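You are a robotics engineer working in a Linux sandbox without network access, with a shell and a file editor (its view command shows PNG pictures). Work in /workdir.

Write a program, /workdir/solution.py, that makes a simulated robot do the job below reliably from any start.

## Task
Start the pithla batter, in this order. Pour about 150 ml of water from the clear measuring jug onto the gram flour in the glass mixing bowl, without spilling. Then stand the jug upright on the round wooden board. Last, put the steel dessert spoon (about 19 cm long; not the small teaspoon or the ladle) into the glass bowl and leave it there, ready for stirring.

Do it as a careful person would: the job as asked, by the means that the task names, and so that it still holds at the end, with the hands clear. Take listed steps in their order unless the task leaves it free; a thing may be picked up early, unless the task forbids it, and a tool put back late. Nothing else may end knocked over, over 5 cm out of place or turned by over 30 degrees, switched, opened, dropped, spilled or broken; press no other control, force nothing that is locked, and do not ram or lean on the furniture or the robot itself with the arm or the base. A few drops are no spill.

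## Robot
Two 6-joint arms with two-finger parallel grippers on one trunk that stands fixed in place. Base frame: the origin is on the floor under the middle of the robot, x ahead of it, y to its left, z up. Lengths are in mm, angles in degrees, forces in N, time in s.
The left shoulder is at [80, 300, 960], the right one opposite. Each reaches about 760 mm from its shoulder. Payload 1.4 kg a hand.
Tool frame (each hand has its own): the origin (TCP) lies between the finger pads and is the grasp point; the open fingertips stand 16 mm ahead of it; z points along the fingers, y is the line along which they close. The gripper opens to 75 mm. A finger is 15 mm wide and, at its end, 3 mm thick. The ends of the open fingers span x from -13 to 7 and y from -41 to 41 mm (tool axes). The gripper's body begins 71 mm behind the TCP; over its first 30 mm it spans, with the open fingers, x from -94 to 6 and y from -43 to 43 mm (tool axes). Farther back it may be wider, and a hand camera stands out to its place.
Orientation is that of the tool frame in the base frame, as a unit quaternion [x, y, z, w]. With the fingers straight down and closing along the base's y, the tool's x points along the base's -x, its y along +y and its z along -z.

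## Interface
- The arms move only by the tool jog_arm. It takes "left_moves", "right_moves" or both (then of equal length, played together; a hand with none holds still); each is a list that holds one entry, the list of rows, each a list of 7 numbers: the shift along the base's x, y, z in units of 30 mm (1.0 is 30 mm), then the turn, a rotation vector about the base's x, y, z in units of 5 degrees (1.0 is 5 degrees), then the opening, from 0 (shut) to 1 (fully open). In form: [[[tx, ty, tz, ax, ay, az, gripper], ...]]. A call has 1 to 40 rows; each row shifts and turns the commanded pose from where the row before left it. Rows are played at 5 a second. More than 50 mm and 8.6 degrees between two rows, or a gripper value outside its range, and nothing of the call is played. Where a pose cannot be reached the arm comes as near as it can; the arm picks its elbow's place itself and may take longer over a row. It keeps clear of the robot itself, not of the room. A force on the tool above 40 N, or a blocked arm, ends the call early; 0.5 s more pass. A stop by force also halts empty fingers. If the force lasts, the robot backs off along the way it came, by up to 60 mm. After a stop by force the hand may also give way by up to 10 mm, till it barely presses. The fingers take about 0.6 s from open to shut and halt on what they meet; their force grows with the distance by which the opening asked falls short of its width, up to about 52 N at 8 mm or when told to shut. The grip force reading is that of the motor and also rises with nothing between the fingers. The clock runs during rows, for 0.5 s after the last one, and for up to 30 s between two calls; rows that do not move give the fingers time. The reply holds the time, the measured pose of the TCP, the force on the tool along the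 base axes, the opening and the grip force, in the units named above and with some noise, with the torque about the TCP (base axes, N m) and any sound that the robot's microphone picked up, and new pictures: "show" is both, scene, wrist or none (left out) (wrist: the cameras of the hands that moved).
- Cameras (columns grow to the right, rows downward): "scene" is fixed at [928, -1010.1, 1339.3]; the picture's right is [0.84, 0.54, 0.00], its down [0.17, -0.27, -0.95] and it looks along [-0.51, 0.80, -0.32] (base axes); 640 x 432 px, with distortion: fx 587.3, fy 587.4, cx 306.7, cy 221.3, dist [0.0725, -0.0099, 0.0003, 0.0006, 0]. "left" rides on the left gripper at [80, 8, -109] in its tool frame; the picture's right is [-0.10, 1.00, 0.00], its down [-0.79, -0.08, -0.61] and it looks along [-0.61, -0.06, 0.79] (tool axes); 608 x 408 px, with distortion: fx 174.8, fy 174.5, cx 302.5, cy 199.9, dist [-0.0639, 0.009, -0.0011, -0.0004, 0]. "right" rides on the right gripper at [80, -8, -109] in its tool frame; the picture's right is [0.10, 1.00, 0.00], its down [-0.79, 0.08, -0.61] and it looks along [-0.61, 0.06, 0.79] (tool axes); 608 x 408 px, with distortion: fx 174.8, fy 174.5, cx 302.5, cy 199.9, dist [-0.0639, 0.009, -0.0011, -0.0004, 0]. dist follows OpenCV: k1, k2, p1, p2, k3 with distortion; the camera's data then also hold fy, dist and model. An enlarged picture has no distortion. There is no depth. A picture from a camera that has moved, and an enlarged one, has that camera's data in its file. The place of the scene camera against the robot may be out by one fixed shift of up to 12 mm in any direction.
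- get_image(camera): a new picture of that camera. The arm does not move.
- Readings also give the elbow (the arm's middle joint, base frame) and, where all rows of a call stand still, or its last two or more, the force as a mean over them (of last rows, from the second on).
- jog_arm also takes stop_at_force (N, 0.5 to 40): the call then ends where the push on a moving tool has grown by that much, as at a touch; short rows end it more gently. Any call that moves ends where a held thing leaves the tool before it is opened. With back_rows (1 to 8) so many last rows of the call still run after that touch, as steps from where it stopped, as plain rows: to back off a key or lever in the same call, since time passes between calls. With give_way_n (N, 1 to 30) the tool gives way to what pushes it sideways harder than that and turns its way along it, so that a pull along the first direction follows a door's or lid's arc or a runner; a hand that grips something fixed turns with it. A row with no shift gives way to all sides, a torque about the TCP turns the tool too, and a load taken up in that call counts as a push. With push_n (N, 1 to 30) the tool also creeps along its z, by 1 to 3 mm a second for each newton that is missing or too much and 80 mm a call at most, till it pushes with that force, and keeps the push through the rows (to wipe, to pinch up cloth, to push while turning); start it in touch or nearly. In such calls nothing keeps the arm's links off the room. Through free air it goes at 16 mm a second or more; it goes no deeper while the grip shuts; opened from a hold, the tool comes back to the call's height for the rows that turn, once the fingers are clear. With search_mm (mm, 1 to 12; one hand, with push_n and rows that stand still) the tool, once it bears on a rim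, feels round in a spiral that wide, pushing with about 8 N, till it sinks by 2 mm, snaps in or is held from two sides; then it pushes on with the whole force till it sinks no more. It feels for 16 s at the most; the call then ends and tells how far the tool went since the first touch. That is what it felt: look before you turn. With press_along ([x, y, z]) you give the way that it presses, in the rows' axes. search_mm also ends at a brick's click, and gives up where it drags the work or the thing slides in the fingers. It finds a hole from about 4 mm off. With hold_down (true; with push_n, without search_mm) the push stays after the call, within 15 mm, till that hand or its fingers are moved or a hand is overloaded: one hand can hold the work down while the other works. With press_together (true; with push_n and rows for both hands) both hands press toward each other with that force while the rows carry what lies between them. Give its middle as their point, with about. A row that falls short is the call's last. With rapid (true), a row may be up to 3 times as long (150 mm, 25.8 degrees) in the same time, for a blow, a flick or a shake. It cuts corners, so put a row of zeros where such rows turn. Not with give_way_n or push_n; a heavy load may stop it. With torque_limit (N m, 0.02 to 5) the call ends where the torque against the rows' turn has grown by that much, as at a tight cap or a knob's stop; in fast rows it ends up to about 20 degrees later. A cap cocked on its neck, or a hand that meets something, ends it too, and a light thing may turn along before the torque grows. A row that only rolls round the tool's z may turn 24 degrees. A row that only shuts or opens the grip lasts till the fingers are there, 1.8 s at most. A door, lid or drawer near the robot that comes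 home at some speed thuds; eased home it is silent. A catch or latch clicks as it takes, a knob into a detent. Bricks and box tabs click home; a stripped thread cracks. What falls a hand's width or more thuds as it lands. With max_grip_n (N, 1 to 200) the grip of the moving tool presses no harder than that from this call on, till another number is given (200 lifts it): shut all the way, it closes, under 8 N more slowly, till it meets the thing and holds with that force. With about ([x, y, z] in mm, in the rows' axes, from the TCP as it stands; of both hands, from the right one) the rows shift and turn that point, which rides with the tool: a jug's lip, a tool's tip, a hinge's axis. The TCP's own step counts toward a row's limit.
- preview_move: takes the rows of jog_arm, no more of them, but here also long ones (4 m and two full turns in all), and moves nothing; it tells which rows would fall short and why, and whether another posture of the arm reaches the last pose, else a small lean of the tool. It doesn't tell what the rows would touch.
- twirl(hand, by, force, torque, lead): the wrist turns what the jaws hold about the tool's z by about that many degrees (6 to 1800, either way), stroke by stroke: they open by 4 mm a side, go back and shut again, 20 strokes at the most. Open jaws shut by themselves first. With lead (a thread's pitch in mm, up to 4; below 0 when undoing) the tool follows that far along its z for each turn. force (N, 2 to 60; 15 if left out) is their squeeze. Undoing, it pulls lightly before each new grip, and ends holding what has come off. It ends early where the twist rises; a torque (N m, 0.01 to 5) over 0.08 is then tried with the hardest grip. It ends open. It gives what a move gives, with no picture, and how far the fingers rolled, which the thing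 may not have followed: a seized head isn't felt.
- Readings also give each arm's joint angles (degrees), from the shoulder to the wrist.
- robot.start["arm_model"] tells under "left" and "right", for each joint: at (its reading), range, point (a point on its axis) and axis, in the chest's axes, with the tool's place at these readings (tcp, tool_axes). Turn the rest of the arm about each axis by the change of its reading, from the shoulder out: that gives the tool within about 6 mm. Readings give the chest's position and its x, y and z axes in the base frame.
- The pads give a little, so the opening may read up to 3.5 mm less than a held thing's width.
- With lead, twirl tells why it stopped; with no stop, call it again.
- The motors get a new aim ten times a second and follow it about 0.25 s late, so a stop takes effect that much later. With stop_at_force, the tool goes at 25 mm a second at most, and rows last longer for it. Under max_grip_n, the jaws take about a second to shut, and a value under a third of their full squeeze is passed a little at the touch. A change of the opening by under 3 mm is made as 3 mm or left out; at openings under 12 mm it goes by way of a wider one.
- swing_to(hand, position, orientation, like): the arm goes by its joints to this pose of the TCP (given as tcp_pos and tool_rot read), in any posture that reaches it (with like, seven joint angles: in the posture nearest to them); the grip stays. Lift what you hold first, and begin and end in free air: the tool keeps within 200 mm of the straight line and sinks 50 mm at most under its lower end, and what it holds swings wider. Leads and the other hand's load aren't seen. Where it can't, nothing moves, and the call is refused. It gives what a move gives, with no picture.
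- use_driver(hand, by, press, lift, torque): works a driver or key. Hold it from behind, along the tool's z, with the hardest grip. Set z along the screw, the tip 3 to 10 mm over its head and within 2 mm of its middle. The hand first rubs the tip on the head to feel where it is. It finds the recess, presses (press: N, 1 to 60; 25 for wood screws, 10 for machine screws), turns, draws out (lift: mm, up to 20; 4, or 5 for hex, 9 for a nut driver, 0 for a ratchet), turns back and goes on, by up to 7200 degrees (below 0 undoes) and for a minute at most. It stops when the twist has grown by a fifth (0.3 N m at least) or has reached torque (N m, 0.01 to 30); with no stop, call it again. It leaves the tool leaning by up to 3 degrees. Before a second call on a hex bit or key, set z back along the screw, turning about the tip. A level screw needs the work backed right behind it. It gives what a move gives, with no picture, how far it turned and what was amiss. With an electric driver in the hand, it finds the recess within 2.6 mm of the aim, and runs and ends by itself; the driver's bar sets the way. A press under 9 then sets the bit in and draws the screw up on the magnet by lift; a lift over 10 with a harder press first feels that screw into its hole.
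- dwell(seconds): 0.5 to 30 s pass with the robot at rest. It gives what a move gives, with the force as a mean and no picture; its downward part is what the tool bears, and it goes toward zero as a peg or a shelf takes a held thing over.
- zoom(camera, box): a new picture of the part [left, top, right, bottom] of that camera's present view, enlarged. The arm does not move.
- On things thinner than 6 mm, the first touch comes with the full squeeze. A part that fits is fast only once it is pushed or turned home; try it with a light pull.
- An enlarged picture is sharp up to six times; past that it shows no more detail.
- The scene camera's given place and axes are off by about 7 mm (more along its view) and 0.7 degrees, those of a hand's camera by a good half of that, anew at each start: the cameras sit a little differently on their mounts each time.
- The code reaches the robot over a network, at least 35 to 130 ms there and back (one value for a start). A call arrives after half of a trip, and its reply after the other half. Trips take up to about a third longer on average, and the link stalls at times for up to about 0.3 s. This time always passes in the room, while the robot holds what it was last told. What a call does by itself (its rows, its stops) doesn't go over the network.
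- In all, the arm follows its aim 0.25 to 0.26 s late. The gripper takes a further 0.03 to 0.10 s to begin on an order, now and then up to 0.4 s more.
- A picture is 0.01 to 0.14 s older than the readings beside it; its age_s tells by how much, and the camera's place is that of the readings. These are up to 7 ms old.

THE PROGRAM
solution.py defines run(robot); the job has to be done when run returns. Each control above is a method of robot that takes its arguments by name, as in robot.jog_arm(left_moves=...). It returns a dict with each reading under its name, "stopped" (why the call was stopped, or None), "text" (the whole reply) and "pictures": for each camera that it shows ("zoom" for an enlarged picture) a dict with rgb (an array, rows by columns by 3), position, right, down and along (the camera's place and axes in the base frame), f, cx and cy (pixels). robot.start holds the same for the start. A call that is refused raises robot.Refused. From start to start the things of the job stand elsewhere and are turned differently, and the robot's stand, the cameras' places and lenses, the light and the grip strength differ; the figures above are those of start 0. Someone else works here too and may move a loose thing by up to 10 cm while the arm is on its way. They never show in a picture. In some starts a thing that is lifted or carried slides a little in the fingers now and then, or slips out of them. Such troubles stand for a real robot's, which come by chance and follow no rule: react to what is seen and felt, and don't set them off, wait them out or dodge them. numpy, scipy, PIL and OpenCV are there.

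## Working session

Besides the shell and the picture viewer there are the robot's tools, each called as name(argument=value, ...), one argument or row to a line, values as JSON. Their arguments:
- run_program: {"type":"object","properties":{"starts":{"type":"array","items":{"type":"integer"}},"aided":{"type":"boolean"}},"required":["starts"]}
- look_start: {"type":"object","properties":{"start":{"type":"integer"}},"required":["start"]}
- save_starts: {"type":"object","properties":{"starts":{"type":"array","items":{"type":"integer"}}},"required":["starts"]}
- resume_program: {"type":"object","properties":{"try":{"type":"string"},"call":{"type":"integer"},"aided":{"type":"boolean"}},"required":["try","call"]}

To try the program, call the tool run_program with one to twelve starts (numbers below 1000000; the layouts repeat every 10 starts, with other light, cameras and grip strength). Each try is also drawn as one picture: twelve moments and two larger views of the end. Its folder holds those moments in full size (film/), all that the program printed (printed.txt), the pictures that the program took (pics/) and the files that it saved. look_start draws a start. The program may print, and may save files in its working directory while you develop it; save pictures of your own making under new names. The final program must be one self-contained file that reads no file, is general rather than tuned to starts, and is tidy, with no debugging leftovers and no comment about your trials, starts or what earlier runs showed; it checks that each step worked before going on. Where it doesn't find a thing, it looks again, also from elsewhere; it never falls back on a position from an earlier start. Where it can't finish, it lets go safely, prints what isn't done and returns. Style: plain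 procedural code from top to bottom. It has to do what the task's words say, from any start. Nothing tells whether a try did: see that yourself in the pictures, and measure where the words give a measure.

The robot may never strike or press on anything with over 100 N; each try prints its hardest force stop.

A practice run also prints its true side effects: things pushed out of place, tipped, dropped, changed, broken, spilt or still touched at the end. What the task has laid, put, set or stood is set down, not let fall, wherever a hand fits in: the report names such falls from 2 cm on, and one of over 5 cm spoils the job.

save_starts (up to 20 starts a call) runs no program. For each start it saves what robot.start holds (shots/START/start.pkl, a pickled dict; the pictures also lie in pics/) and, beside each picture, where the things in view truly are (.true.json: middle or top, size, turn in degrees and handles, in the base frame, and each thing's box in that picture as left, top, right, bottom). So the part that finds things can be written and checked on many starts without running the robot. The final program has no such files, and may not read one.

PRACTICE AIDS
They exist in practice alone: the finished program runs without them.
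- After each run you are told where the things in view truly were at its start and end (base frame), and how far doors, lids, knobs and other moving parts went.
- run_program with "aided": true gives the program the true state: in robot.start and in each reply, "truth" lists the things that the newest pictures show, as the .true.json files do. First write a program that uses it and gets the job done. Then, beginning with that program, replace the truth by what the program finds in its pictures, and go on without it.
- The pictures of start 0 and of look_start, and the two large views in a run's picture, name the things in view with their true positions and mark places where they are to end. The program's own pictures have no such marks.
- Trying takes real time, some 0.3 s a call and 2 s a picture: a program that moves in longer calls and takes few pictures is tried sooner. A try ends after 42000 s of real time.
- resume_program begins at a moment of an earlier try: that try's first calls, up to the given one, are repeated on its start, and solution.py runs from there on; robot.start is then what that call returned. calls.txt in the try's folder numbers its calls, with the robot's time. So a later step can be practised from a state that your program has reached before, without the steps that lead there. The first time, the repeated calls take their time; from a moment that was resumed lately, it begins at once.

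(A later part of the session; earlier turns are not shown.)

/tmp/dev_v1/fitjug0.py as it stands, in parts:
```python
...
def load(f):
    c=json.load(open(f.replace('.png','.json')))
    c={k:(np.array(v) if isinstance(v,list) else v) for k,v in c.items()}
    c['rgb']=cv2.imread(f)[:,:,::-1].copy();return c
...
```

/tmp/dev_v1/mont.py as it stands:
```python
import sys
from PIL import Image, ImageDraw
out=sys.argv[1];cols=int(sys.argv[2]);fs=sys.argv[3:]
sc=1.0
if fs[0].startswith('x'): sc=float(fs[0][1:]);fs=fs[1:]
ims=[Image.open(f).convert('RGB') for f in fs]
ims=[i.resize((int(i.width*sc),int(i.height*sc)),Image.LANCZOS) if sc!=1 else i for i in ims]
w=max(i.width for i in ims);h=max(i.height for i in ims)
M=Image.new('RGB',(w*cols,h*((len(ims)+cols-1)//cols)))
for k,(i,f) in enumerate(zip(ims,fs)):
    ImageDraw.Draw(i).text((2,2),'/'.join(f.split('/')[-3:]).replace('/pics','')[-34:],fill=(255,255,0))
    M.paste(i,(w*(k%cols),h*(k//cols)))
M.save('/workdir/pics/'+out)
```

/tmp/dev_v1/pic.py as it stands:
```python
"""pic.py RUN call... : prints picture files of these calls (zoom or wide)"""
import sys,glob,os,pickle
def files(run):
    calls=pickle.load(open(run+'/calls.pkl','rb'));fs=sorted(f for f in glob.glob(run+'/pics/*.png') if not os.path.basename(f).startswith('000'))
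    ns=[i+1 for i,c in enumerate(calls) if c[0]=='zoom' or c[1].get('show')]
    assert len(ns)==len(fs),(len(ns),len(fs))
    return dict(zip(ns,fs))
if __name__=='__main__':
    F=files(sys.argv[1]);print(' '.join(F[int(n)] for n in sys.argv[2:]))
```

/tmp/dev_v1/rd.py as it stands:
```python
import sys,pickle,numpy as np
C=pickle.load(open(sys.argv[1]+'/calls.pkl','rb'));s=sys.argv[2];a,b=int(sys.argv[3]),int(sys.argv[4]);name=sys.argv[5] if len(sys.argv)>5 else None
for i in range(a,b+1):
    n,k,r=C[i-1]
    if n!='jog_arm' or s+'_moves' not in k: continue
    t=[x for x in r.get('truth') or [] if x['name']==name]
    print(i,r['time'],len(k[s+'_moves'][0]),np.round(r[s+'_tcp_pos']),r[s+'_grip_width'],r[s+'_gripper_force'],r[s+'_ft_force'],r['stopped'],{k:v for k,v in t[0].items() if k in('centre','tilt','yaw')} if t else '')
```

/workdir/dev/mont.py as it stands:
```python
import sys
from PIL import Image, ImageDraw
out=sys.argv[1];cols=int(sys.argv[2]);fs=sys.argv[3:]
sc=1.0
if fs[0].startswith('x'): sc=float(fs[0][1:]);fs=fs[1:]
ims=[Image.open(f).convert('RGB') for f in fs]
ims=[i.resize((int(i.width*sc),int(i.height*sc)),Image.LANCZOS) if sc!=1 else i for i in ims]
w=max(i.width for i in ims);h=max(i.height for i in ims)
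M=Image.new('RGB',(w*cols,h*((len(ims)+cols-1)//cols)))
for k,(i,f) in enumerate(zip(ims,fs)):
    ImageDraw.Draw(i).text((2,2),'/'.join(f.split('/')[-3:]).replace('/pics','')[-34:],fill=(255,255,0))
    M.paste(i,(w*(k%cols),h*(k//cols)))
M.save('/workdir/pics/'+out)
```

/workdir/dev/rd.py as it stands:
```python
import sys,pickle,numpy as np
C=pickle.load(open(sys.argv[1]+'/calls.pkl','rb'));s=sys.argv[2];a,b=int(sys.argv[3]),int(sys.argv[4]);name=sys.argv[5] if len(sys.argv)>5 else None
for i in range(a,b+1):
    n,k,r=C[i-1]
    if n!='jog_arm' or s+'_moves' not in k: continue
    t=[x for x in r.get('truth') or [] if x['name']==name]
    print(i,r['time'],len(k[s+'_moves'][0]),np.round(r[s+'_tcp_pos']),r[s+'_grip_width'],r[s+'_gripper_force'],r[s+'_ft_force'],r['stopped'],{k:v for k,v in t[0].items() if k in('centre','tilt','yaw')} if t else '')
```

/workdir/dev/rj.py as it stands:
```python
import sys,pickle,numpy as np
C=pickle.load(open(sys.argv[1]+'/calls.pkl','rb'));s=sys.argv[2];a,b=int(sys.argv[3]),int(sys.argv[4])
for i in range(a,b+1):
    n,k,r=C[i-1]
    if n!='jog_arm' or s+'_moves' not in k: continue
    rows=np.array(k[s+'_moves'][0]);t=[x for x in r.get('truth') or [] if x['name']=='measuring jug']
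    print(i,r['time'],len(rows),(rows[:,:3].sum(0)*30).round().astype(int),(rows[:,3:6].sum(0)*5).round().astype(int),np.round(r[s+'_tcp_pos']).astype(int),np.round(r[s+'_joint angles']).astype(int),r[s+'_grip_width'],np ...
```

run_program(
  starts=[40,41,42,43,44,45,46,58,49],
  aided=true,
)

```text
start 40: the program ran to its end; ended at 342 s after 308 calls; force stops 0; side effects: none; picture: runs/021_start40/film.png
truly, at the start (base frame, mm): measuring jug middle [533.0, -189.0, 922.0], turned 88.0 degrees; glass mixing bowl middle [466.0, 46.0, 890.0], turned 10.0 degrees; round rolling board middle [512.0, -496.0, 861.0], turned 132.0 degrees; spoon middle [522.0, 350.0, 859.0], turned 158.0 degrees; teaspoon middle [728.0, 208.0, 857.0], turned 88.0 degrees; spice box lid middle [745.0, 403.0, 857.0], turned -90.0 degrees; big burner knob middle [656.0, -440.0, 906.0], turned to 0.0 degrees (shut 0.0, open 170.0); kitchen scale tare button middle [682.0, 594.0, 869.0], slid to -0.0 (shut 0.0, open 2.0); chopped onion bowl middle [800.0, 193.0, 868.0], turned -90.0 degrees; pot cupboard drawer middle [670.0, -140.0, 726.0], slid to 0.0 (shut 0.0, open 575.0); top brown cabinet drawer middle [671.0, 600.0, 728.0], slid to 0.0 (shut 0.0, open 575.0); chopped green chilli bowl middle [795.0, 98.0, 868.0], turned -90.0 degrees
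truly, at the end (base frame, mm): measuring jug middle [494.0, -500.0, 944.0], turned -132.0 degrees; glass mixing bowl middle [465.0, 49.0, 890.0], turned 10.0 degrees; round rolling board middle [512.0, -496.0, 861.0], turned 132.0 degrees; spoon middle [455.0, 17.0, 907.0], turned 78.0 degrees
truly, parts that move: big burner knob turns from 0 (shut) to 170 (open) degrees: 0 at the start, 0 to 0 on the way, 0 at the end; kitchen scale tare button slides from 0 (shut) to 2 (open) mm: -0 at the start, -0 to -0 on the way, -0 at the end; pot cupboard drawer slides from 0 (shut) to 575 (open) mm: 0 at the start, 0 to 0 on the way, 0 at the end; top brown cabinet drawer slides from 0 (shut) to 575 (open) mm: 0 at the start, 0 to 0 on the way, 0 at the end; small burner knob turns from 0 (shut) to 170 (open) degrees: 0 at the start, 0 to 0 on the way, 0 at the end; second brown cabinet drawer slides from 0 (shut) to 575 (open) mm: 0 at the start, 0 to 0 on the way, 0 at the end
Done: 166 ml are poured, the jug stands on the board and the spoon is in the bowl.

start 41: the program ran to its end; ended at 287 s after 271 calls; force stops 0; side effects: none; picture: runs/021_start41/film.png
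truly, at the start (base frame, mm): measuring jug middle [582.0, -15.0, 922.0], turned -77.0 degrees; glass mixing bowl middle [570.0, 201.0, 890.0], turned -8.0 degrees; round rolling board middle [602.0, -325.0, 861.0], turned -130.0 degrees; spoon middle [586.0, 401.0, 859.0], turned -46.0 degrees; teaspoon middle [775.0, 315.0, 857.0], turned 88.0 degrees; big burner knob middle [756.0, -440.0, 906.0], turned to 0.0 degrees (shut 0.0, open 170.0); pot cupboard drawer middle [770.0, -140.0, 726.0], slid to 0.0 (shut 0.0, open 575.0); spice box lid middle [792.0, 510.0, 857.0], turned -90.0 degrees; ladle middle [747.0, 100.0, 894.0], turned -86.0 degrees
truly, at the end (base frame, mm): measuring jug middle [584.0, -325.0, 944.0], turned 176.0 degrees; glass mixing bowl middle [570.0, 201.0, 890.0], turned -8.0 degrees; round rolling board middle [602.0, -325.0, 861.0], turned -130.0 degrees; spoon middle [563.0, 236.0, 907.0], turned -95.0 degrees
truly, parts that move: big burner knob turns from 0 (shut) to 170 (open) degrees: 0 at the start, 0 to 0 on the way, 0 at the end; pot cupboard drawer slides from 0 (shut) to 575 (open) mm: 0 at the start, 0 to 0 on the way, 0 at the end; kitchen scale tare button slides from 0 (shut) to 2 (open) mm: -0 at the start, -0 to -0 on the way, -0 at the end; top brown cabinet drawer slides from 0 (shut) to 575 (open) mm: 0 at the start, 0 to 0 on the way, 0 at the end; second brown cabinet drawer slides from 0 (shut) to 575 (open) mm: 0 at the start, 0 to 0 on the way, 0 at the end
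Done: 145 ml are poured, the jug stands on the board and the spoon is in the bowl.

start 42: the program ran to its end; ended at 540 s after 462 calls; force stops 0; side effects: water jug tipped; spilled 314 ml or g; ladle was pushed out of place; water jug was dropped, not set down; something was spilt; picture: runs/021_start42/film.png
truly, at the start (base frame, mm): measuring jug middle [488.0, -65.0, 922.0], turned 32.0 degrees; glass mixing bowl middle [494.0, 151.0, 890.0], turned 94.0 degrees; round rolling board middle [522.0, -372.0, 861.0], turned 122.0 degrees; spoon middle [494.0, 457.0, 859.0], turned -129.0 degrees; big burner knob middle [656.0, -440.0, 906.0], turned to 0.0 degrees (shut 0.0, open 170.0); pot cupboard drawer middle [670.0, -140.0, 726.0], slid to 0.0 (shut 0.0, open 575.0); teaspoon middle [685.0, 315.0, 857.0], turned 88.0 degrees; ladle middle [657.0, 100.0, 894.0], turned -86.0 degrees; spice box lid middle [702.0, 510.0, 857.0], turned -90.0 degrees
truly, at the end (base frame, mm): measuring jug middle [523.0, -98.0, 898.0], turned -103.0 degrees; glass mixing bowl middle [494.0, 151.0, 890.0], turned 94.0 degrees; round rolling board middle [522.0, -372.0, 861.0], turned 122.0 degrees; spoon middle [494.0, 457.0, 859.0], turned -129.0 degrees
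truly, parts that move: big burner knob turns from 0 (shut) to 170 (open) degrees: 0 at the start, 0 to 0 on the way, 0 at the end; pot cupboard drawer slides from 0 (shut) to 575 (open) mm: 0 at the start, 0 to 0 on the way, 0 at the end; small burner knob turns from 0 (shut) to 170 (open) degrees: 0 at the start, 0 to 0 on the way, 0 at the end; kitchen scale tare button slides from 0 (shut) to 2 (open) mm: -0 at the start, -0 to -0 on the way, -0 at the end
Mishap: the right arm could not reach so far.
Mishap: the jug slipped out of the fingers.
Mishap: the jug was not found.
Mishap: the jug was not found.
Mishap: the jug was not found.
Mishap: the jug was not found.
Not done: 124 ml are poured; the jug was not seen on the board, and the spoon is not in the bowl.

start 43: the program ran to its end; ended at 488 s after 435 calls; force stops 0; side effects: none; picture: runs/021_start43/film.png
truly, at the start (base frame, mm): measuring jug middle [458.0, 25.0, 922.0], turned 14.0 degrees; glass mixing bowl middle [481.0, 271.0, 890.0], turned 1.0 degrees; round rolling board middle [484.0, -246.0, 861.0], turned 82.0 degrees; spoon middle [476.0, 510.0, 859.0], turned 130.0 degrees; big burner knob middle [656.0, -390.0, 906.0], turned to 0.0 degrees (shut 0.0, open 170.0); teaspoon middle [677.0, 365.0, 857.0], turned 88.0 degrees; ladle middle [649.0, 150.0, 894.0], turned -86.0 degrees; chopped green chilli bowl middle [744.0, 255.0, 868.0], turned -90.0 degrees; chopped onion bowl middle [749.0, 350.0, 868.0], turned -90.0 degrees; pot cupboard drawer middle [670.0, -90.0, 726.0], slid to 0.0 (shut 0.0, open 575.0)
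truly, at the end (base frame, mm): measuring jug middle [478.0, -241.0, 944.0], turned 142.0 degrees; glass mixing bowl middle [481.0, 271.0, 890.0], turned 1.0 degrees; round rolling board middle [484.0, -246.0, 861.0], turned 82.0 degrees; spoon middle [466.0, 412.0, 859.0], turned 119.0 degrees; big burner knob middle [656.0, -390.0, 906.0], turned to 0.0 degrees (shut 0.0, open 170.0)
truly, parts that move: big burner knob turns from 0 (shut) to 170 (open) degrees: 0 at the start, 0 to 0 on the way, 0 at the end; pot cupboard drawer slides from 0 (shut) to 575 (open) mm: 0 at the start, 0 to 0 on the way, 0 at the end; kitchen scale tare button slides from 0 (shut) to 2 (open) mm: -0 at the start, -0 to -0 on the way, -0 at the end; top brown cabinet drawer slides from 0 (shut) to 575 (open) mm: 0 at the start, 0 to 0 on the way, 0 at the end; second brown cabinet drawer slides from 0 (shut) to 575 (open) mm: 0 at the start, 0 to 0 on the way, 0 at the end
Mishap: the spoon was not where it was expected.
Done: 150 ml are poured, the jug stands on the board and the spoon is in the bowl.

start 44: the program ran to its end; ended at 758 s after 777 calls; force stops 0; side effects: dessert spoon was dropped, not set down; spoon was let fall 11 cm into its place; picture: runs/021_start44/film.png
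truly, at the start (base frame, mm): measuring jug middle [436.0, -158.0, 922.0], turned -175.0 degrees; glass mixing bowl middle [455.0, 92.0, 890.0], turned 152.0 degrees; round rolling board middle [461.0, -502.0, 861.0], turned -175.0 degrees; spoon middle [407.0, 274.0, 859.0], turned -1.0 degrees; big burner knob middle [606.0, -440.0, 906.0], turned to 0.0 degrees (shut 0.0, open 170.0); spice box lid middle [695.0, 380.0, 857.0], turned -90.0 degrees; pot cupboard drawer middle [620.0, -140.0, 726.0], slid to 0.0 (shut 0.0, open 575.0); ladle middle [650.0, -30.0, 894.0], turned -86.0 degrees; kitchen scale tare button middle [632.0, 571.0, 869.0], slid to -0.0 (shut 0.0, open 2.0); chopped onion bowl middle [750.0, 170.0, 868.0], turned -90.0 degrees; top brown cabinet drawer middle [621.0, 600.0, 728.0], slid to 0.0 (shut 0.0, open 575.0); chopped green chilli bowl middle [745.0, 75.0, 868.0], turned -90.0 degrees; big burner pan support middle [795.0, -440.0, 964.0], turned -90.0 degrees; steel kadai pan middle [795.0, -440.0, 1036.0], turned -65.0 degrees
truly, at the end (base frame, mm): measuring jug middle [447.0, -507.0, 944.0], turned -131.0 degrees; glass mixing bowl middle [455.0, 92.0, 890.0], turned 152.0 degrees; round rolling board middle [461.0, -502.0, 861.0], turned -175.0 degrees; spoon middle [329.0, 264.0, 846.0], turned -21.0 degrees; big burner knob middle [606.0, -440.0, 906.0], turned to 0.0 degrees (shut 0.0, open 170.0)
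truly, parts that move: big burner knob turns from 0 (shut) to 170 (open) degrees: 0 at the start, 0 to 0 on the way, 0 at the end; pot cupboard drawer slides from 0 (shut) to 575 (open) mm: 0 at the start, 0 to 0 on the way, 0 at the end; kitchen scale tare button slides from 0 (shut) to 2 (open) mm: -0 at the start, -0 to -0 on the way, -0 at the end; top brown cabinet drawer slides from 0 (shut) to 575 (open) mm: 0 at the start, 0 to 0 on the way, 0 at the end; small burner knob turns from 0 (shut) to 170 (open) degrees: 0 at the start, 0 to 0 on the way, 0 at the end
Mishap: the spoon slipped out of the fingers.
Mishap: the spoon was not found.
Mishap: the spoon was not found.
Mishap: the spoon was not found.
Mishap: the spoon was not found.
Mishap: the spoon was not found.
Mishap: the spoon was not found.
Not done: the spoon was not seen in the bowl.

start 45: the program ran to its end; ended at 430 s after 391 calls; force stops 0; side effects: none; picture: runs/021_start45/film.png
truly, at the start (base frame, mm): measuring jug middle [485.0, 5.0, 922.0], turned -15.0 degrees; glass mixing bowl middle [453.0, 234.0, 890.0], turned 97.0 degrees; round rolling board middle [503.0, -381.0, 861.0], turned -49.0 degrees; spoon middle [479.0, 517.0, 859.0], turned 81.0 degrees; teaspoon middle [678.0, 353.0, 857.0], turned 88.0 degrees; big burner knob middle [606.0, -440.0, 906.0], turned to 0.0 degrees (shut 0.0, open 170.0); top brown cabinet drawer middle [621.0, 600.0, 728.0], slid to 0.0 (shut 0.0, open 575.0); spice box lid middle [695.0, 548.0, 857.0], turned -90.0 degrees; chopped onion bowl middle [750.0, 338.0, 868.0], turned -90.0 degrees; pot cupboard drawer middle [620.0, -140.0, 726.0], slid to 0.0 (shut 0.0, open 575.0); chopped green chilli bowl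 middle [745.0, 243.0, 868.0], turned -90.0 degrees; kitchen scale tare button middle [632.0, 739.0, 869.0], slid to -0.0 (shut 0.0, open 2.0); second brown cabinet drawer middle [621.0, 600.0, 584.0], slid to 0.0 (shut 0.0, open 575.0); ladle middle [650.0, 138.0, 894.0], turned -86.0 degrees
truly, at the end (base frame, mm): measuring jug middle [502.0, -373.0, 944.0], turned 130.0 degrees; glass mixing bowl middle [453.0, 234.0, 890.0], turned 97.0 degrees; round rolling board middle [503.0, -381.0, 861.0], turned -49.0 degrees; spoon middle [417.0, 224.0, 908.0], turned 15.0 degrees; big burner knob middle [606.0, -440.0, 906.0], turned to 0.0 degrees (shut 0.0, open 170.0)
truly, parts that move: big burner knob turns from 0 (shut) to 170 (open) degrees: 0 at the start, 0 to 0 on the way, 0 at the end; top brown cabinet drawer slides from 0 (shut) to 575 (open) mm: 0 at the start, 0 to 0 on the way, 0 at the end; pot cupboard drawer slides from 0 (shut) to 575 (open) mm: 0 at the start, 0 to 0 on the way, 0 at the end; kitchen scale tare button slides from 0 (shut) to 2 (open) mm: -0 at the start, -0 to -0 on the way, -0 at the end; second brown cabinet drawer slides from 0 (shut) to 575 (open) mm: 0 at the start, 0 to 0 on the way, 0 at the end; small burner knob turns from 0 (shut) to 170 (open) degrees: 0 at the start, 0 to 0 on the way, 0 at the end
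Mishap: the spoon was not where it was expected.
Done: 157 ml are poured, the jug stands on the board and the spoon is in the bowl.

start 46: the program ran to its end; ended at 401 s after 367 calls; force stops 0; side effects: none; picture: runs/021_start46/film.png
truly, at the start (base frame, mm): measuring jug middle [601.0, -129.0, 922.0], turned -158.0 degrees; glass mixing bowl middle [570.0, 99.0, 890.0], turned -21.0 degrees; round rolling board middle [599.0, -405.0, 861.0], turned 146.0 degrees; spoon middle [606.0, 358.0, 859.0], turned -26.0 degrees; big burner knob middle [756.0, -340.0, 906.0], turned to 0.0 degrees (shut 0.0, open 170.0); teaspoon middle [828.0, 234.0, 857.0], turned 88.0 degrees
truly, at the end (base frame, mm): measuring jug middle [595.0, -417.0, 944.0], turned -109.0 degrees; glass mixing bowl middle [570.0, 99.0, 890.0], turned -21.0 degrees; round rolling board middle [599.0, -405.0, 861.0], turned 146.0 degrees; spoon middle [562.0, 137.0, 908.0], turned -95.0 degrees
truly, parts that move: big burner knob turns from 0 (shut) to 170 (open) degrees: 0 at the start, 0 to 0 on the way, 0 at the end; pot cupboard drawer slides from 0 (shut) to 575 (open) mm: 0 at the start, 0 to 0 on the way, 0 at the end; small burner knob turns from 0 (shut) to 170 (open) degrees: 0 at the start, 0 to 0 on the way, 0 at the end; kitchen scale tare button slides from 0 (shut) to 2 (open) mm: -0 at the start, -0 to -0 on the way, -0 at the end; top brown cabinet drawer slides from 0 (shut) to 575 (open) mm: 0 at the start, 0 to 0 on the way, 0 at the end
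Mishap: the spoon was not where it was expected.
Done: 150 ml are poured, the jug stands on the board and the spoon is in the bowl.

start 58: the program ran to its end; ended at 243 s after 217 calls; force stops 0; side effects: none; picture: runs/021_start58/film.png
truly, at the start (base frame, mm): measuring jug middle [524.0, -254.0, 922.0], turned -8.0 degrees; glass mixing bowl middle [493.0, -66.0, 890.0], turned 4.0 degrees; round rolling board middle [550.0, -539.0, 861.0], turned -22.0 degrees; spoon middle [490.0, 102.0, 859.0], turned 24.0 degrees; kitchen scale tare button middle [682.0, 477.0, 869.0], slid to -0.0 (shut 0.0, open 2.0); spice box lid middle [745.0, 286.0, 857.0], turned -90.0 degrees; teaspoon middle [728.0, 91.0, 857.0], turned 88.0 degrees; big burner knob middle [656.0, -490.0, 906.0], turned to 0.0 degrees (shut 0.0, open 170.0); top brown cabinet drawer middle [671.0, 550.0, 728.0], slid to 0.0 (shut 0.0, open 575.0); pot cupboard drawer middle [670.0, -190.0, 726.0], slid to 0.0 (shut 0.0, open 575.0); ladle middle [700.0, -124.0, 894.0], turned -86.0 degrees; kitchen scale middle [765.0, 536.0, 859.0], turned -87.0 degrees
truly, at the end (base frame, mm): measuring jug middle [553.0, -552.0, 944.0], turned -120.0 degrees; glass mixing bowl middle [493.0, -66.0, 890.0], turned 4.0 degrees; round rolling board middle [550.0, -539.0, 861.0], turned -22.0 degrees; spoon middle [461.0, -79.0, 907.0], turned 33.0 degrees
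truly, parts that move: kitchen scale tare button slides from 0 (shut) to 2 (open) mm: -0 at the start, -0 to -0 on the way, -0 at the end; big burner knob turns from 0 (shut) to 170 (open) degrees: 0 at the start, 0 to 0 on the way, 0 at the end; top brown cabinet drawer slides from 0 (shut) to 575 (open) mm: 0 at the start, 0 to 0 on the way, 0 at the end; pot cupboard drawer slides from 0 (shut) to 575 (open) mm: 0 at the start, 0 to 0 on the way, 0 at the end; small burner knob turns from 0 (shut) to 170 (open) degrees: 0 at the start, 0 to 0 on the way, 0 at the end
Done: 149 ml are poured, the jug stands on the board and the spoon is in the bowl.

start 49: the program ran to its end; ended at 285 s after 269 calls; force stops 0; side effects: none; picture: runs/021_start49/film.png
truly, at the start (base frame, mm): measuring jug middle [444.0, -58.0, 922.0], turned 87.0 degrees; glass mixing bowl middle [456.0, 169.0, 890.0], turned -6.0 degrees; round rolling board middle [518.0, -317.0, 861.0], turned 119.0 degrees; spoon middle [447.0, 447.0, 859.0], turned -60.0 degrees; teaspoon middle [663.0, 315.0, 857.0], turned 88.0 degrees; big burner knob middle [656.0, -440.0, 906.0], turned to 0.0 degrees (shut 0.0, open 170.0); pot cupboard drawer middle [670.0, -140.0, 726.0], slid to 0.0 (shut 0.0, open 575.0); chopped onion bowl middle [735.0, 300.0, 868.0], turned -90.0 degrees; spice box lid middle [680.0, 510.0, 857.0], turned -90.0 degrees; ladle middle [635.0, 100.0, 894.0], turned -86.0 degrees; chopped green chilli bowl middle [730.0, 205.0, 868.0], turned -90.0 degrees
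truly, at the end (base frame, mm): measuring jug middle [522.0, -332.0, 944.0], turned -110.0 degrees; glass mixing bowl middle [456.0, 169.0, 890.0], turned -6.0 degrees; round rolling board middle [518.0, -317.0, 861.0], turned 119.0 degrees; spoon middle [447.0, 205.0, 908.0], turned -75.0 degrees
truly, parts that move: big burner knob turns from 0 (shut) to 170 (open) degrees: 0 at the start, 0 to 0 on the way, 0 at the end; pot cupboard drawer slides from 0 (shut) to 575 (open) mm: 0 at the start, 0 to 0 on the way, 0 at the end; kitchen scale tare button slides from 0 (shut) to 2 (open) mm: -0 at the start, -0 to -0 on the way, -0 at the end; top brown cabinet drawer slides from 0 (shut) to 575 (open) mm: 0 at the start, 0 to 0 on the way, 0 at the end; second brown cabinet drawer slides from 0 (shut) to 575 (open) mm: 0 at the start, 0 to 0 on the way, 0 at the end
Done: 148 ml are poured, the jug stands on the board and the spoon is in the bowl.
```

```bash
cd /workdir
grep -E "held|creep|TIPPED|PRINT|PICK|SET|WATER|grip|touch|STOP|see_jug" runs/021_start42/log.txt | head -42 | cut -c1-150
```

```text
  call 2 STOP None ['right hand out of reach, approached as far as the arm can: row 8 (row 8: joint 4 at its end (1 is at the shoulder); short by 10.0
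  call 5 STOP None ['left hand out of reach, approached as far as the arm can: row 7 (row 7: joint 4 at its end (1 is at the shoulder); short by 25.0 
 16  17.8 PICK right a-53 az 67 room 27
 19  22.5 see_jug 0.53 (477,-71,850)32 d(1,1)-0
 22  25.4 see_jug 0.67 (477,-74,852)32 d(0,-2)-0
 25  30.6 grip 7.0
 28  33.2 held 0.53 tilt 3.2 (4) read 10.4 w6.6 G r54 a-51 z122 az37 p41 tip [ 412. -118. 1005.] dc [ 0. -3.  5.]
 45  51.0 SET right [ 499. -134.  850.] -72
 47  52.3 held 0.73 tilt 2.5 (3) read 4.6 w6.2 G r53 a-52 z123 az38 p42 tip [ 479.  -69. 1025.] dc [10. -6.  3.]
 59  62.9 touch True from 992 to 977 thing z 854 [2.4 3.6 2.9] w6.2
 70  74.8 PICK right a-38 az -22 room 44
 73  77.9 see_jug 0.55 (496,-135,852)-71 d(7,-5)1
 77  81.5 see_jug 0.70 (498,-136,853)-72 d(9,-6)0
 80  86.6 grip 7.0
 83  89.2 held 0.61 tilt 5.7 (6) read 9.5 w7.0 G r54 a-34 z120 az50 p41 tip [ 458.  -73. 1002.] dc [ 8. -3.  4.]
 89  96.2 held 0.56 tilt 0.9 (1) read 5.0 w7.0 G r53 a-34 z120 az51 p41 tip [ 476.  -71. 1087.] dc [ 8. -5.  4.]
 92  99.2 held 0.55 tilt 0.7 (1) read 5.0 w7.0 G r53 a-34 z120 az51 p41 tip [ 475.  -71. 1087.] dc [ 8. -3.  4.]
 95 102.0 held 0.57 tilt 0.7 (1) read 5.0 w7.0 G r53 a-34 z121 az51 p41 tip [ 475.  -71. 1087.] dc [ 8. -3.  4.]
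 95 102.0 WATER 428
103 113.2 held 0.69 tilt 50.3 (50) read 46.8 w5.9 G r54 a-35 z121 az54 p42 tip [ 513.  139. 1001.] dc [12. -4. -1.]
113 121.9 creep goal 51.60 read 52.11 tilt 55.2 w5.9
115 122.7 held 0.70 tilt 54.8 (55) read 52.1 w5.9 G r54 a-35 z121 az54 p42 tip [ 508.  137. 1007.] dc [14. -5. -1.]
119 126.7 creep goal 53.85 read 54.08 tilt 56.5 w5.9
121 127.5 held 0.68 tilt 56.8 (57) read 54.1 w5.9 G r54 a-35 z121 az54 p42 tip [ 507.  138. 1007.] dc [14. -2. -1.]
124 130.8 creep goal 54.99 read 55.13 tilt 57.8 w5.9
127 142.0 TIPPED left 428 missing 150 None -> 55.13 b130 [120.7   5.9]
130 144.3 held 0.73 tilt 2.7 (2) read 7.4 w5.9 G r54 a-35 z121 az54 p42 tip [ 479.  -74. 1093.] dc [ 8. -5.  2.]
133 147.3 held 0.74 tilt 2.7 (2) read 7.4 w5.9 G r54 a-35 z121 az54 p42 tip [ 480.  -75. 1093.] dc [ 8. -4.  2.]
136 150.1 held 0.73 tilt 2.3 (2) read 7.4 w5.9 G r54 a-35 z121 az54 p42 tip [ 479.  -75. 1094.] dc [ 9. -4.  4.]
136 150.1 WATER 329
144 161.5 held 0.59 tilt 55.7 (56) read 50.9 w5.1 G r55 a-37 z123 az54 p45 tip [508. 138. 993.] dc [13. -3. -0.]
153 169.3 creep goal 51.25 read 51.22 tilt 55.6 w5.1
155 170.1 held 0.60 tilt 55.1 (55) read 51.2 w5.1 G r55 a-37 z123 az55 p44 tip [505. 141. 989.] dc [13. -3. -1.]
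158 173.1 creep goal 52.94 read 52.94 tilt 56.8 w5.1
160 173.9 held 0.60 tilt 57.3 (57) read 53.0 w5.1 G r55 a-37 z123 az55 p44 tip [505. 140. 987.] dc [13. -1. -1.]
164 177.7 creep goal 54.05 read 54.50 tilt 58.8 w5.1
165 181.9 PRINT Mishap: the right arm could not reach so far.
180 200.7 touch True from 1002 to 981 thing z 858 [2.7 4.2 4.5] w4.7
191 211.7 PICK right a-38 az -26 room 45
194 215.1 see_jug 0.55 (493,-149,853)-75 d(9,-6)0
200 220.3 see_jug 0.65 (493,-149,854)-74 d(9,-6)1
203 225.7 grip 7.0
```

```bash
cd /workdir && awk '/PICK spoon/{f=1} f' runs/021_start43/log.txt | cut -c1-140 | head -20; echo; awk '/PICK spoon/{f=1} f' runs/021_start44/log.txt | cut -c1-140 | head -16; grep -h "SPOON_IS_IN" runs/02[1]*/log.txt runs/01[67]*/log.txt | awk '{printf "%s ",$4}'
```

```text
409 454.4 PICK spoon left a-52 lean12 [0.09, -0.21, -0.97] room 32 clear 40
412 459.0 spot r bowl 0.56 0.69 (481,267,857)-0 d(-0,-4)0
414 460.2 see_spoon 0.92 (443,559,851)129 d(7,1)-1
415 460.2 MOVED spoon [476.0, 510.0, 859.0] [470.0, 460.0, 859.0]
416 462.5 MOVED spoon [470.0, 460.0, 859.0] [466.0, 412.0, 859.0]
418 464.4 PRINT Mishap: the spoon was not where it was expected.
423 471.7 spot l bowl 0.64 0.64 (482,273,857)0 d(1,2)0
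427 473.0 spot l spoon 0.36 0.25 0.32 0.31 0.39 0.48 None
430 476.9 SPOON_IS_IN 0.17
434 483.5 SPOON_IS_IN 0.54
435 487.5 PRINT Done: 150 ml are poured, the jug stands on the board and the spoon is in the bowl.

258 270.1 PICK spoon left a-52 lean0 [0.57, 0.0, -0.82] room 42 clear 37
261 273.9 spot r bowl 0.72 0.68 (456,91,857)0 d(1,-1)0
263 275.0 see_spoon 0.66 (477,265,859)-1 d(7,-8)-0
267 278.8 see_spoon 0.72 (466,266,858)-1 d(-4,-7)0
278 287.6 touch True from 887 to 869  [-5.1  0.5  9.9] w33.7
280 289.9 grip 5.5
  call 282 STOP stopped in row 7 (left hand): the held thing left the tool; the commanded pose is now the measured one ['stopped in row 7 (l
282 294.2 PRINT Mishap: the spoon slipped out of the fingers.
287 299.2 spot l bowl 0.61 0.68 (451,89,859)-0 d(-4,-3)0
291 300.3 spot l spoon 0.28 0.52 0.21 0.44 0.12 0.10 None
294 304.7 SPOON_IS_IN 0.07
298 311.0 SPOON_IS_IN 0.15
303 315.3 spot l spoon 0.20 0.45 0.20 0.53 0.15 0.09 None
307 317.4 spot r spoon 0.51 0.60 0.42 0.39 0.31 0.34 None
312 321.9 spot l spoon 0.33 0.40 0.31 0.29 0.20 0.34 None
318 328.2 spot r spoon 0.46 0.59 0.32 0.25 0.37 0.35 None
0.65 0.65 0.17 0.54 0.07 0.15 0.07 0.14 0.05 0.17 0.07 0.16 0.05 0.16 0.07 0.12 0.62 0.60 0.75 0.40 0.66 0.65 0.53 0.63 0.58 0.52 0.61 0.71 0.62 0.64 0.28 0.42 0.53 0.42 
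```

```bash
cd /workdir && cat dev/pic.py; python3 dev/pic.py runs/021_start43 425 426 429 430 433 434; python3 dev/rj.py runs/021_start42 right 160 180 | cut -c1-150; grep -E "held|PRINT|STOP|grip" runs/021_start42/log.txt | awk '$1>200' | head -5 | cut -c1-150; python3 dev/rd.py runs/021_start44 left 278 284 spoon | cut -c1-200
```

```text
"""pic.py RUN call... : prints picture files of these calls (or the last picture before)"""
import sys,glob,os,pickle
def files(run):
    calls=pickle.load(open(run+'/calls.pkl','rb'));fs=sorted(f for f in glob.glob(run+'/pics/*.png') if not os.path.basename(f).startswith('000'))
    ns=[i+1 for i,c in enumerate(calls) if c[0]=='zoom' or c[1].get('show')]
    assert len(ns)==len(fs),(len(ns),len(fs))
    return dict(zip(ns,fs))
if __name__=='__main__':
    F=files(sys.argv[1]);print(' '.join(F[max(k for k in F if k<=int(n))] for n in sys.argv[2:]))
runs/021_start43/pics/469_zoom.png runs/021_start43/pics/470_zoom.png runs/021_start43/pics/473_left.png runs/021_start43/pics/474_zoom.png runs/021_start43/pics/477_right.png runs/021_start43/pics/479_zoom.png
161 175.3 1 [0 1 0] [0 0 0] [ 532   57 1069] [ 53  46   0  63 -10 158 -33] 5.1 [ 1  2 -3] ([559.0, 60.0, 1023.0], 58) []
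162 176.1 1 [0 0 0] [0 0 0] [ 530   58 1069] [ 53  46   0  63 -10 158 -33] 5.1 [-4 -5 -3] ([558.0, 60.0, 1023.0], 58) []
163 176.9 1 [0 0 0] [0 0 0] [ 530   58 1070] [ 53  46   0  63 -10 158 -33] 5.1 [ 0 -1 -2] ([557.0, 60.0, 1023.0], 58) []
164 177.7 1 [0 0 0] [0 0 0] [ 530   58 1071] [ 53  46   0  63 -13 159 -35] 5.1 [-1  1 -2] ([557.0, 59.0, 1025.0], 59) []
165 181.9 18 [0 0 0] [0 0 0] [ 530   58 1070] [ 54  46   0  63 -13 159 -35] 5.1 [ 1  1 -3] ([557.0, 59.0, 1024.0], 59) []
166 182.7 1 [0 0 0] [0 0 0] [ 530   58 1070] [ 54  46   0  63 -13 159 -35] 5.1 [ 0  1 -3] ([557.0, 59.0, 1024.0], 59) []
167 189.0 28 [ -55 -258  -10] [ 50  34 -24] [ 464 -200 1060] [ 21  16   0  72  65 118  40] 4.7 [ 6  2 -1] ([483.0, -157.0, 1010.0], 2) []
168 191.0 7 [ 12   3 -65] [ 2 -4  3] [ 468 -201  991] [ 20  11   0  95  42 115  37] 4.7 [ 2  1 -5] ([487.0, -156.0, 944.0], 1) []
169 191.8 1 [ 0  0 -3] [0 0 0] [ 468 -200  989] [ 20  11   0  95  42 115  37] 4.7 [ 4  2 -3] ([487.0, -156.0, 942.0], 1) []
170 192.6 1 [ 0  0 -3] [0 0 0] [ 467 -201  984] [ 20  11   0  96  41 115  37] 4.7 [ 3  2 -4] ([486.0, -156.0, 938.0], 1) []
171 193.3 1 [ 0  0 -3] [0 0 0] [ 466 -201  981] [ 20  11   0  97  40 115  37] 4.7 [ 4  3 -4] ([486.0, -157.0, 935.0], 1) []
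172 194.2 1 [ 0  0 -3] [0 0 0] [ 467 -201  981] [ 20  11   0  97  40 115  37] 4.7 [ 3  2 -2] ([487.0, -156.0, 934.0], 1) []
173 195.0 1 [ 0  0 -3] [0 0 0] [ 467 -201  977] [ 20  11   0  98  39 115  37] 4.7 [ 4  3 -1] ([486.0, -157.0, 931.0], 1) []
174 195.8 1 [ 0  0 -3] [0 0 0] [ 467 -201  975] [ 20  11   0  98  38 115  37] 4.7 [ 4  2 -3] ([487.0, -157.0, 929.0], 1) []
175 196.6 1 [ 0  0 -3] [0 0 0] [ 467 -201  972] [ 20  11   0  99  38 115  37] 4.7 [ 2  3 -3] ([486.0, -157.0, 926.0], 1) []
176 197.3 1 [ 0  0 -3] [0 0 0] [ 467 -201  970] [ 20  11   0 100  37 115  37] 4.7 [ 2  2 -3] ([486.0, -157.0, 924.0], 1) []
177 198.2 1 [ 0  0 -3] [0 0 0] [ 467 -201  970] [ 20  11   0 100  37 115  37] 4.7 [2 3 0] ([486.0, -157.0, 924.0], 2) []
178 199.1 1 [ 0  0 -3] [0 0 0] [ 467 -201  970] [ 20  11   0 100  36 115  37] 4.7 [4 3 2] ([486.0, -156.0, 924.0], 2) []
179 199.8 1 [ 0  0 -3] [0 0 0] [ 467 -201  970] [ 20  10   0 101  36 115  37] 4.7 [4 3 4] ([486.0, -156.0, 924.0], 2) []
180 200.7 1 [ 0  0 -3] [0 0 0] [ 467 -201  969] [ 20  10   0 101  36 115  37] 4.7 [3 4 4] ([486.0, -156.0, 924.0], 2) []
  call 2 STOP None ['right hand out of reach, approached as far as the arm can: row 8 (row 8: joint 4 at its end (1 is at the shoulder); short by 10.0
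  call 5 STOP None ['left hand out of reach, approached as far as the arm can: row 7 (row 7: joint 4 at its end (1 is at the shoulder); short by 25.0 
203 225.7 grip 7.0
206 228.3 held 0.58 tilt 5.9 (7) read 10.0 w7.0 G r54 a-36 z120 az49 p41 tip [ 452.  -85. 1002.] dc [ 8. -3.  5.]
210 233.3 held 0.55 tilt 1.3 (2) read 5.5 w7.0 G r54 a-38 z121 az49 p41 tip [ 473.  -80. 1087.] dc [ 8. -5.  4.]
278 287.6 1 [417. 269. 880.] 33.7 0.1 [-5.1, 0.5, 9.9] None {'centre': [407.0, 274.0, 859.0], 'yaw': -1.0, 'tilt': 0}
279 288.3 1 [417. 269. 880.] 33.7 0.0 [-1.8, 1.3, 4.8] None {'centre': [407.0, 274.0, 859.0], 'yaw': -1.0, 'tilt': 0}
280 289.9 4 [417. 270. 880.] 5.5 50.6 [-1.6, 0.9, 2.6] None {'centre': [407.0, 274.0, 859.0], 'yaw': -1.0, 'tilt': 2}
281 291.8 7 [412. 271. 917.] 5.5 50.7 [1.0, -1.8, -2.5] None {'centre': [401.0, 273.0, 895.0], 'yaw': -1.0, 'tilt': 3}
282 294.2 7 [ 419.  272. 1012.] 0.0 39.2 [-0.1, -0.7, -0.3] stopped in row 7 (left hand): the held thing left the tool; the commanded pose is now the measured one {'centre': [329.0, 264.0, 846.0], 'ya
283 295.8 4 [ 419.  272. 1012.] 34.0 0.1 [-1.3, 0.2, -0.8] None {'centre': [329.0, 264.0, 846.0], 'yaw': -21.0, 'tilt': 18}
284 296.9 3 [ 419.  273. 1069.] 34.0 0.0 [-4.2, 0.3, -3.1] None {'centre': [329.0, 264.0, 846.0], 'yaw': -21.0, 'tilt': 18}
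```

```bash
cd /workdir && python3 dev/mont.py f43 3 runs/021_start43/pics/{469_zoom,470_zoom,473_left,474_zoom,477_right,479_zoom}.png; python3 dev/pic.py runs/021_start44 262 285 286 292; ls runs/021_start44/film | head -20;  python3 dev/rj.py runs/021_start42 right 208 226 | cut -c1-220; python3 - <<'EOF'
import pickle
C=pickle.load(open('/workdir/runs/021_start44/calls.pkl','rb'))
for i in (281,282,283): print(i,C[i-1][2]['time'],C[i-1][2]['text'].split('chest axes')[-1][60:330].replace('\n',' | '))
EOF
```

```text
runs/021_start44/pics/297_left.png runs/021_start44/pics/302_zoom.png runs/021_start44/pics/322_left.png runs/021_start44/pics/328_zoom.png
00_0s.png
01_33s.png
02_68s.png
03_91s.png
04_132s.png
05_184s.png
06_257s.png
07_353s.png
08_485s.png
09_571s.png
10_667s.png
11_758s.png
208 232.5 4 [0 0 0] [0 0 0] [ 471 -202 1056] [ 22  12   0  80  56 123  41] 7.0 [-4  0 -8] ([488.0, -157.0, 1012.0], 2) []
209 233.3 1 [0 0 0] [0 0 0] [ 471 -202 1056] [ 22  12   0  80  56 123  41] 7.0 [-4 -2 -8] ([488.0, -157.0, 1012.0], 2) []
211 235.4 4 [0 0 0] [0 0 0] [ 471 -202 1056] [ 22  12   0  80  56 123  41] 7.0 [-4 -1 -7] ([488.0, -157.0, 1013.0], 2) []
212 236.2 1 [0 0 0] [0 0 0] [ 471 -202 1056] [ 22  12   0  80  56 123  41] 7.0 [-4 -1 -7] ([488.0, -157.0, 1013.0], 2) []
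214 238.3 4 [0 0 0] [0 0 0] [ 471 -202 1056] [ 22  12   0  80  56 123  41] 7.0 [-3 -2 -7] ([488.0, -157.0, 1013.0], 2) []
215 239.1 1 [0 0 0] [0 0 0] [ 471 -202 1057] [ 22  12   0  80  56 123  41] 7.0 [-4 -2 -7] ([488.0, -157.0, 1013.0], 2) []
219 245.4 19 [108 203  21] [-29 -19  27] [ 588  -26 1096] [ 39  40   0  50  28 136   5] 0.0 [2 1 1] ([523.0, -98.0, 898.0], 86) ['stopped in row 18 (right hand): the held thing left the tool; the commanded pose is now th
220 247.0 4 [0 0 0] [0 0 0] [ 588  -26 1094] [ 39  40   0  50  28 136   5] 33.9 [4 3 2] ([523.0, -98.0, 898.0], 86) []
221 250.2 13 [-281 -257   44] [17 39  6] [ 309 -284 1142] [  0 -14   0  81  80  83  -4] 74.9 [-1  3  0] ([523.0, -98.0, 898.0], 86) []
222 251.0 1 [0 0 0] [0 0 0] [ 308 -284 1142] [  0 -14   0  81  81  83  -4] 74.9 [ 0  1 -1] ([523.0, -98.0, 898.0], 86) []
226 253.3 1 [0 0 0] [0 0 0] [ 308 -284 1142] [  0 -14   0  81  81  83  -4] 74.9 [ 0  1 -1] ([523.0, -98.0, 898.0], 86) []
281 291.8 
282 294.2 d in row 7 (left hand): the held thing left the tool; the commanded pose is now the measured one
283 295.8 Traceback (most recent call last):
    format = EXTENSION[ext]
             ~~~~~~~~~^^^^^
KeyError: ''

The above exception was the direct cause of the following exception:

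Traceback (most recent call last):
  File "/workdir/dev/mont.py", line 13, in <module>
    M.save('/workdir/pics/'+out)
    ~~~~~~^^^^^^^^^^^^^^^^^^^^^^
ValueError: unknown file extension: 
```

```bash
cd /workdir && python3 dev/mont.py f43.png 3 runs/021_start43/pics/{469_zoom,470_zoom,473_left,474_zoom,477_right,479_zoom}.png; python3 dev/mont.py f44.png 2 runs/021_start44/pics/{297_left,322_left}.png runs/021_start44/film/{06_257s,07_353s}.png
```

```text
(no output)
```

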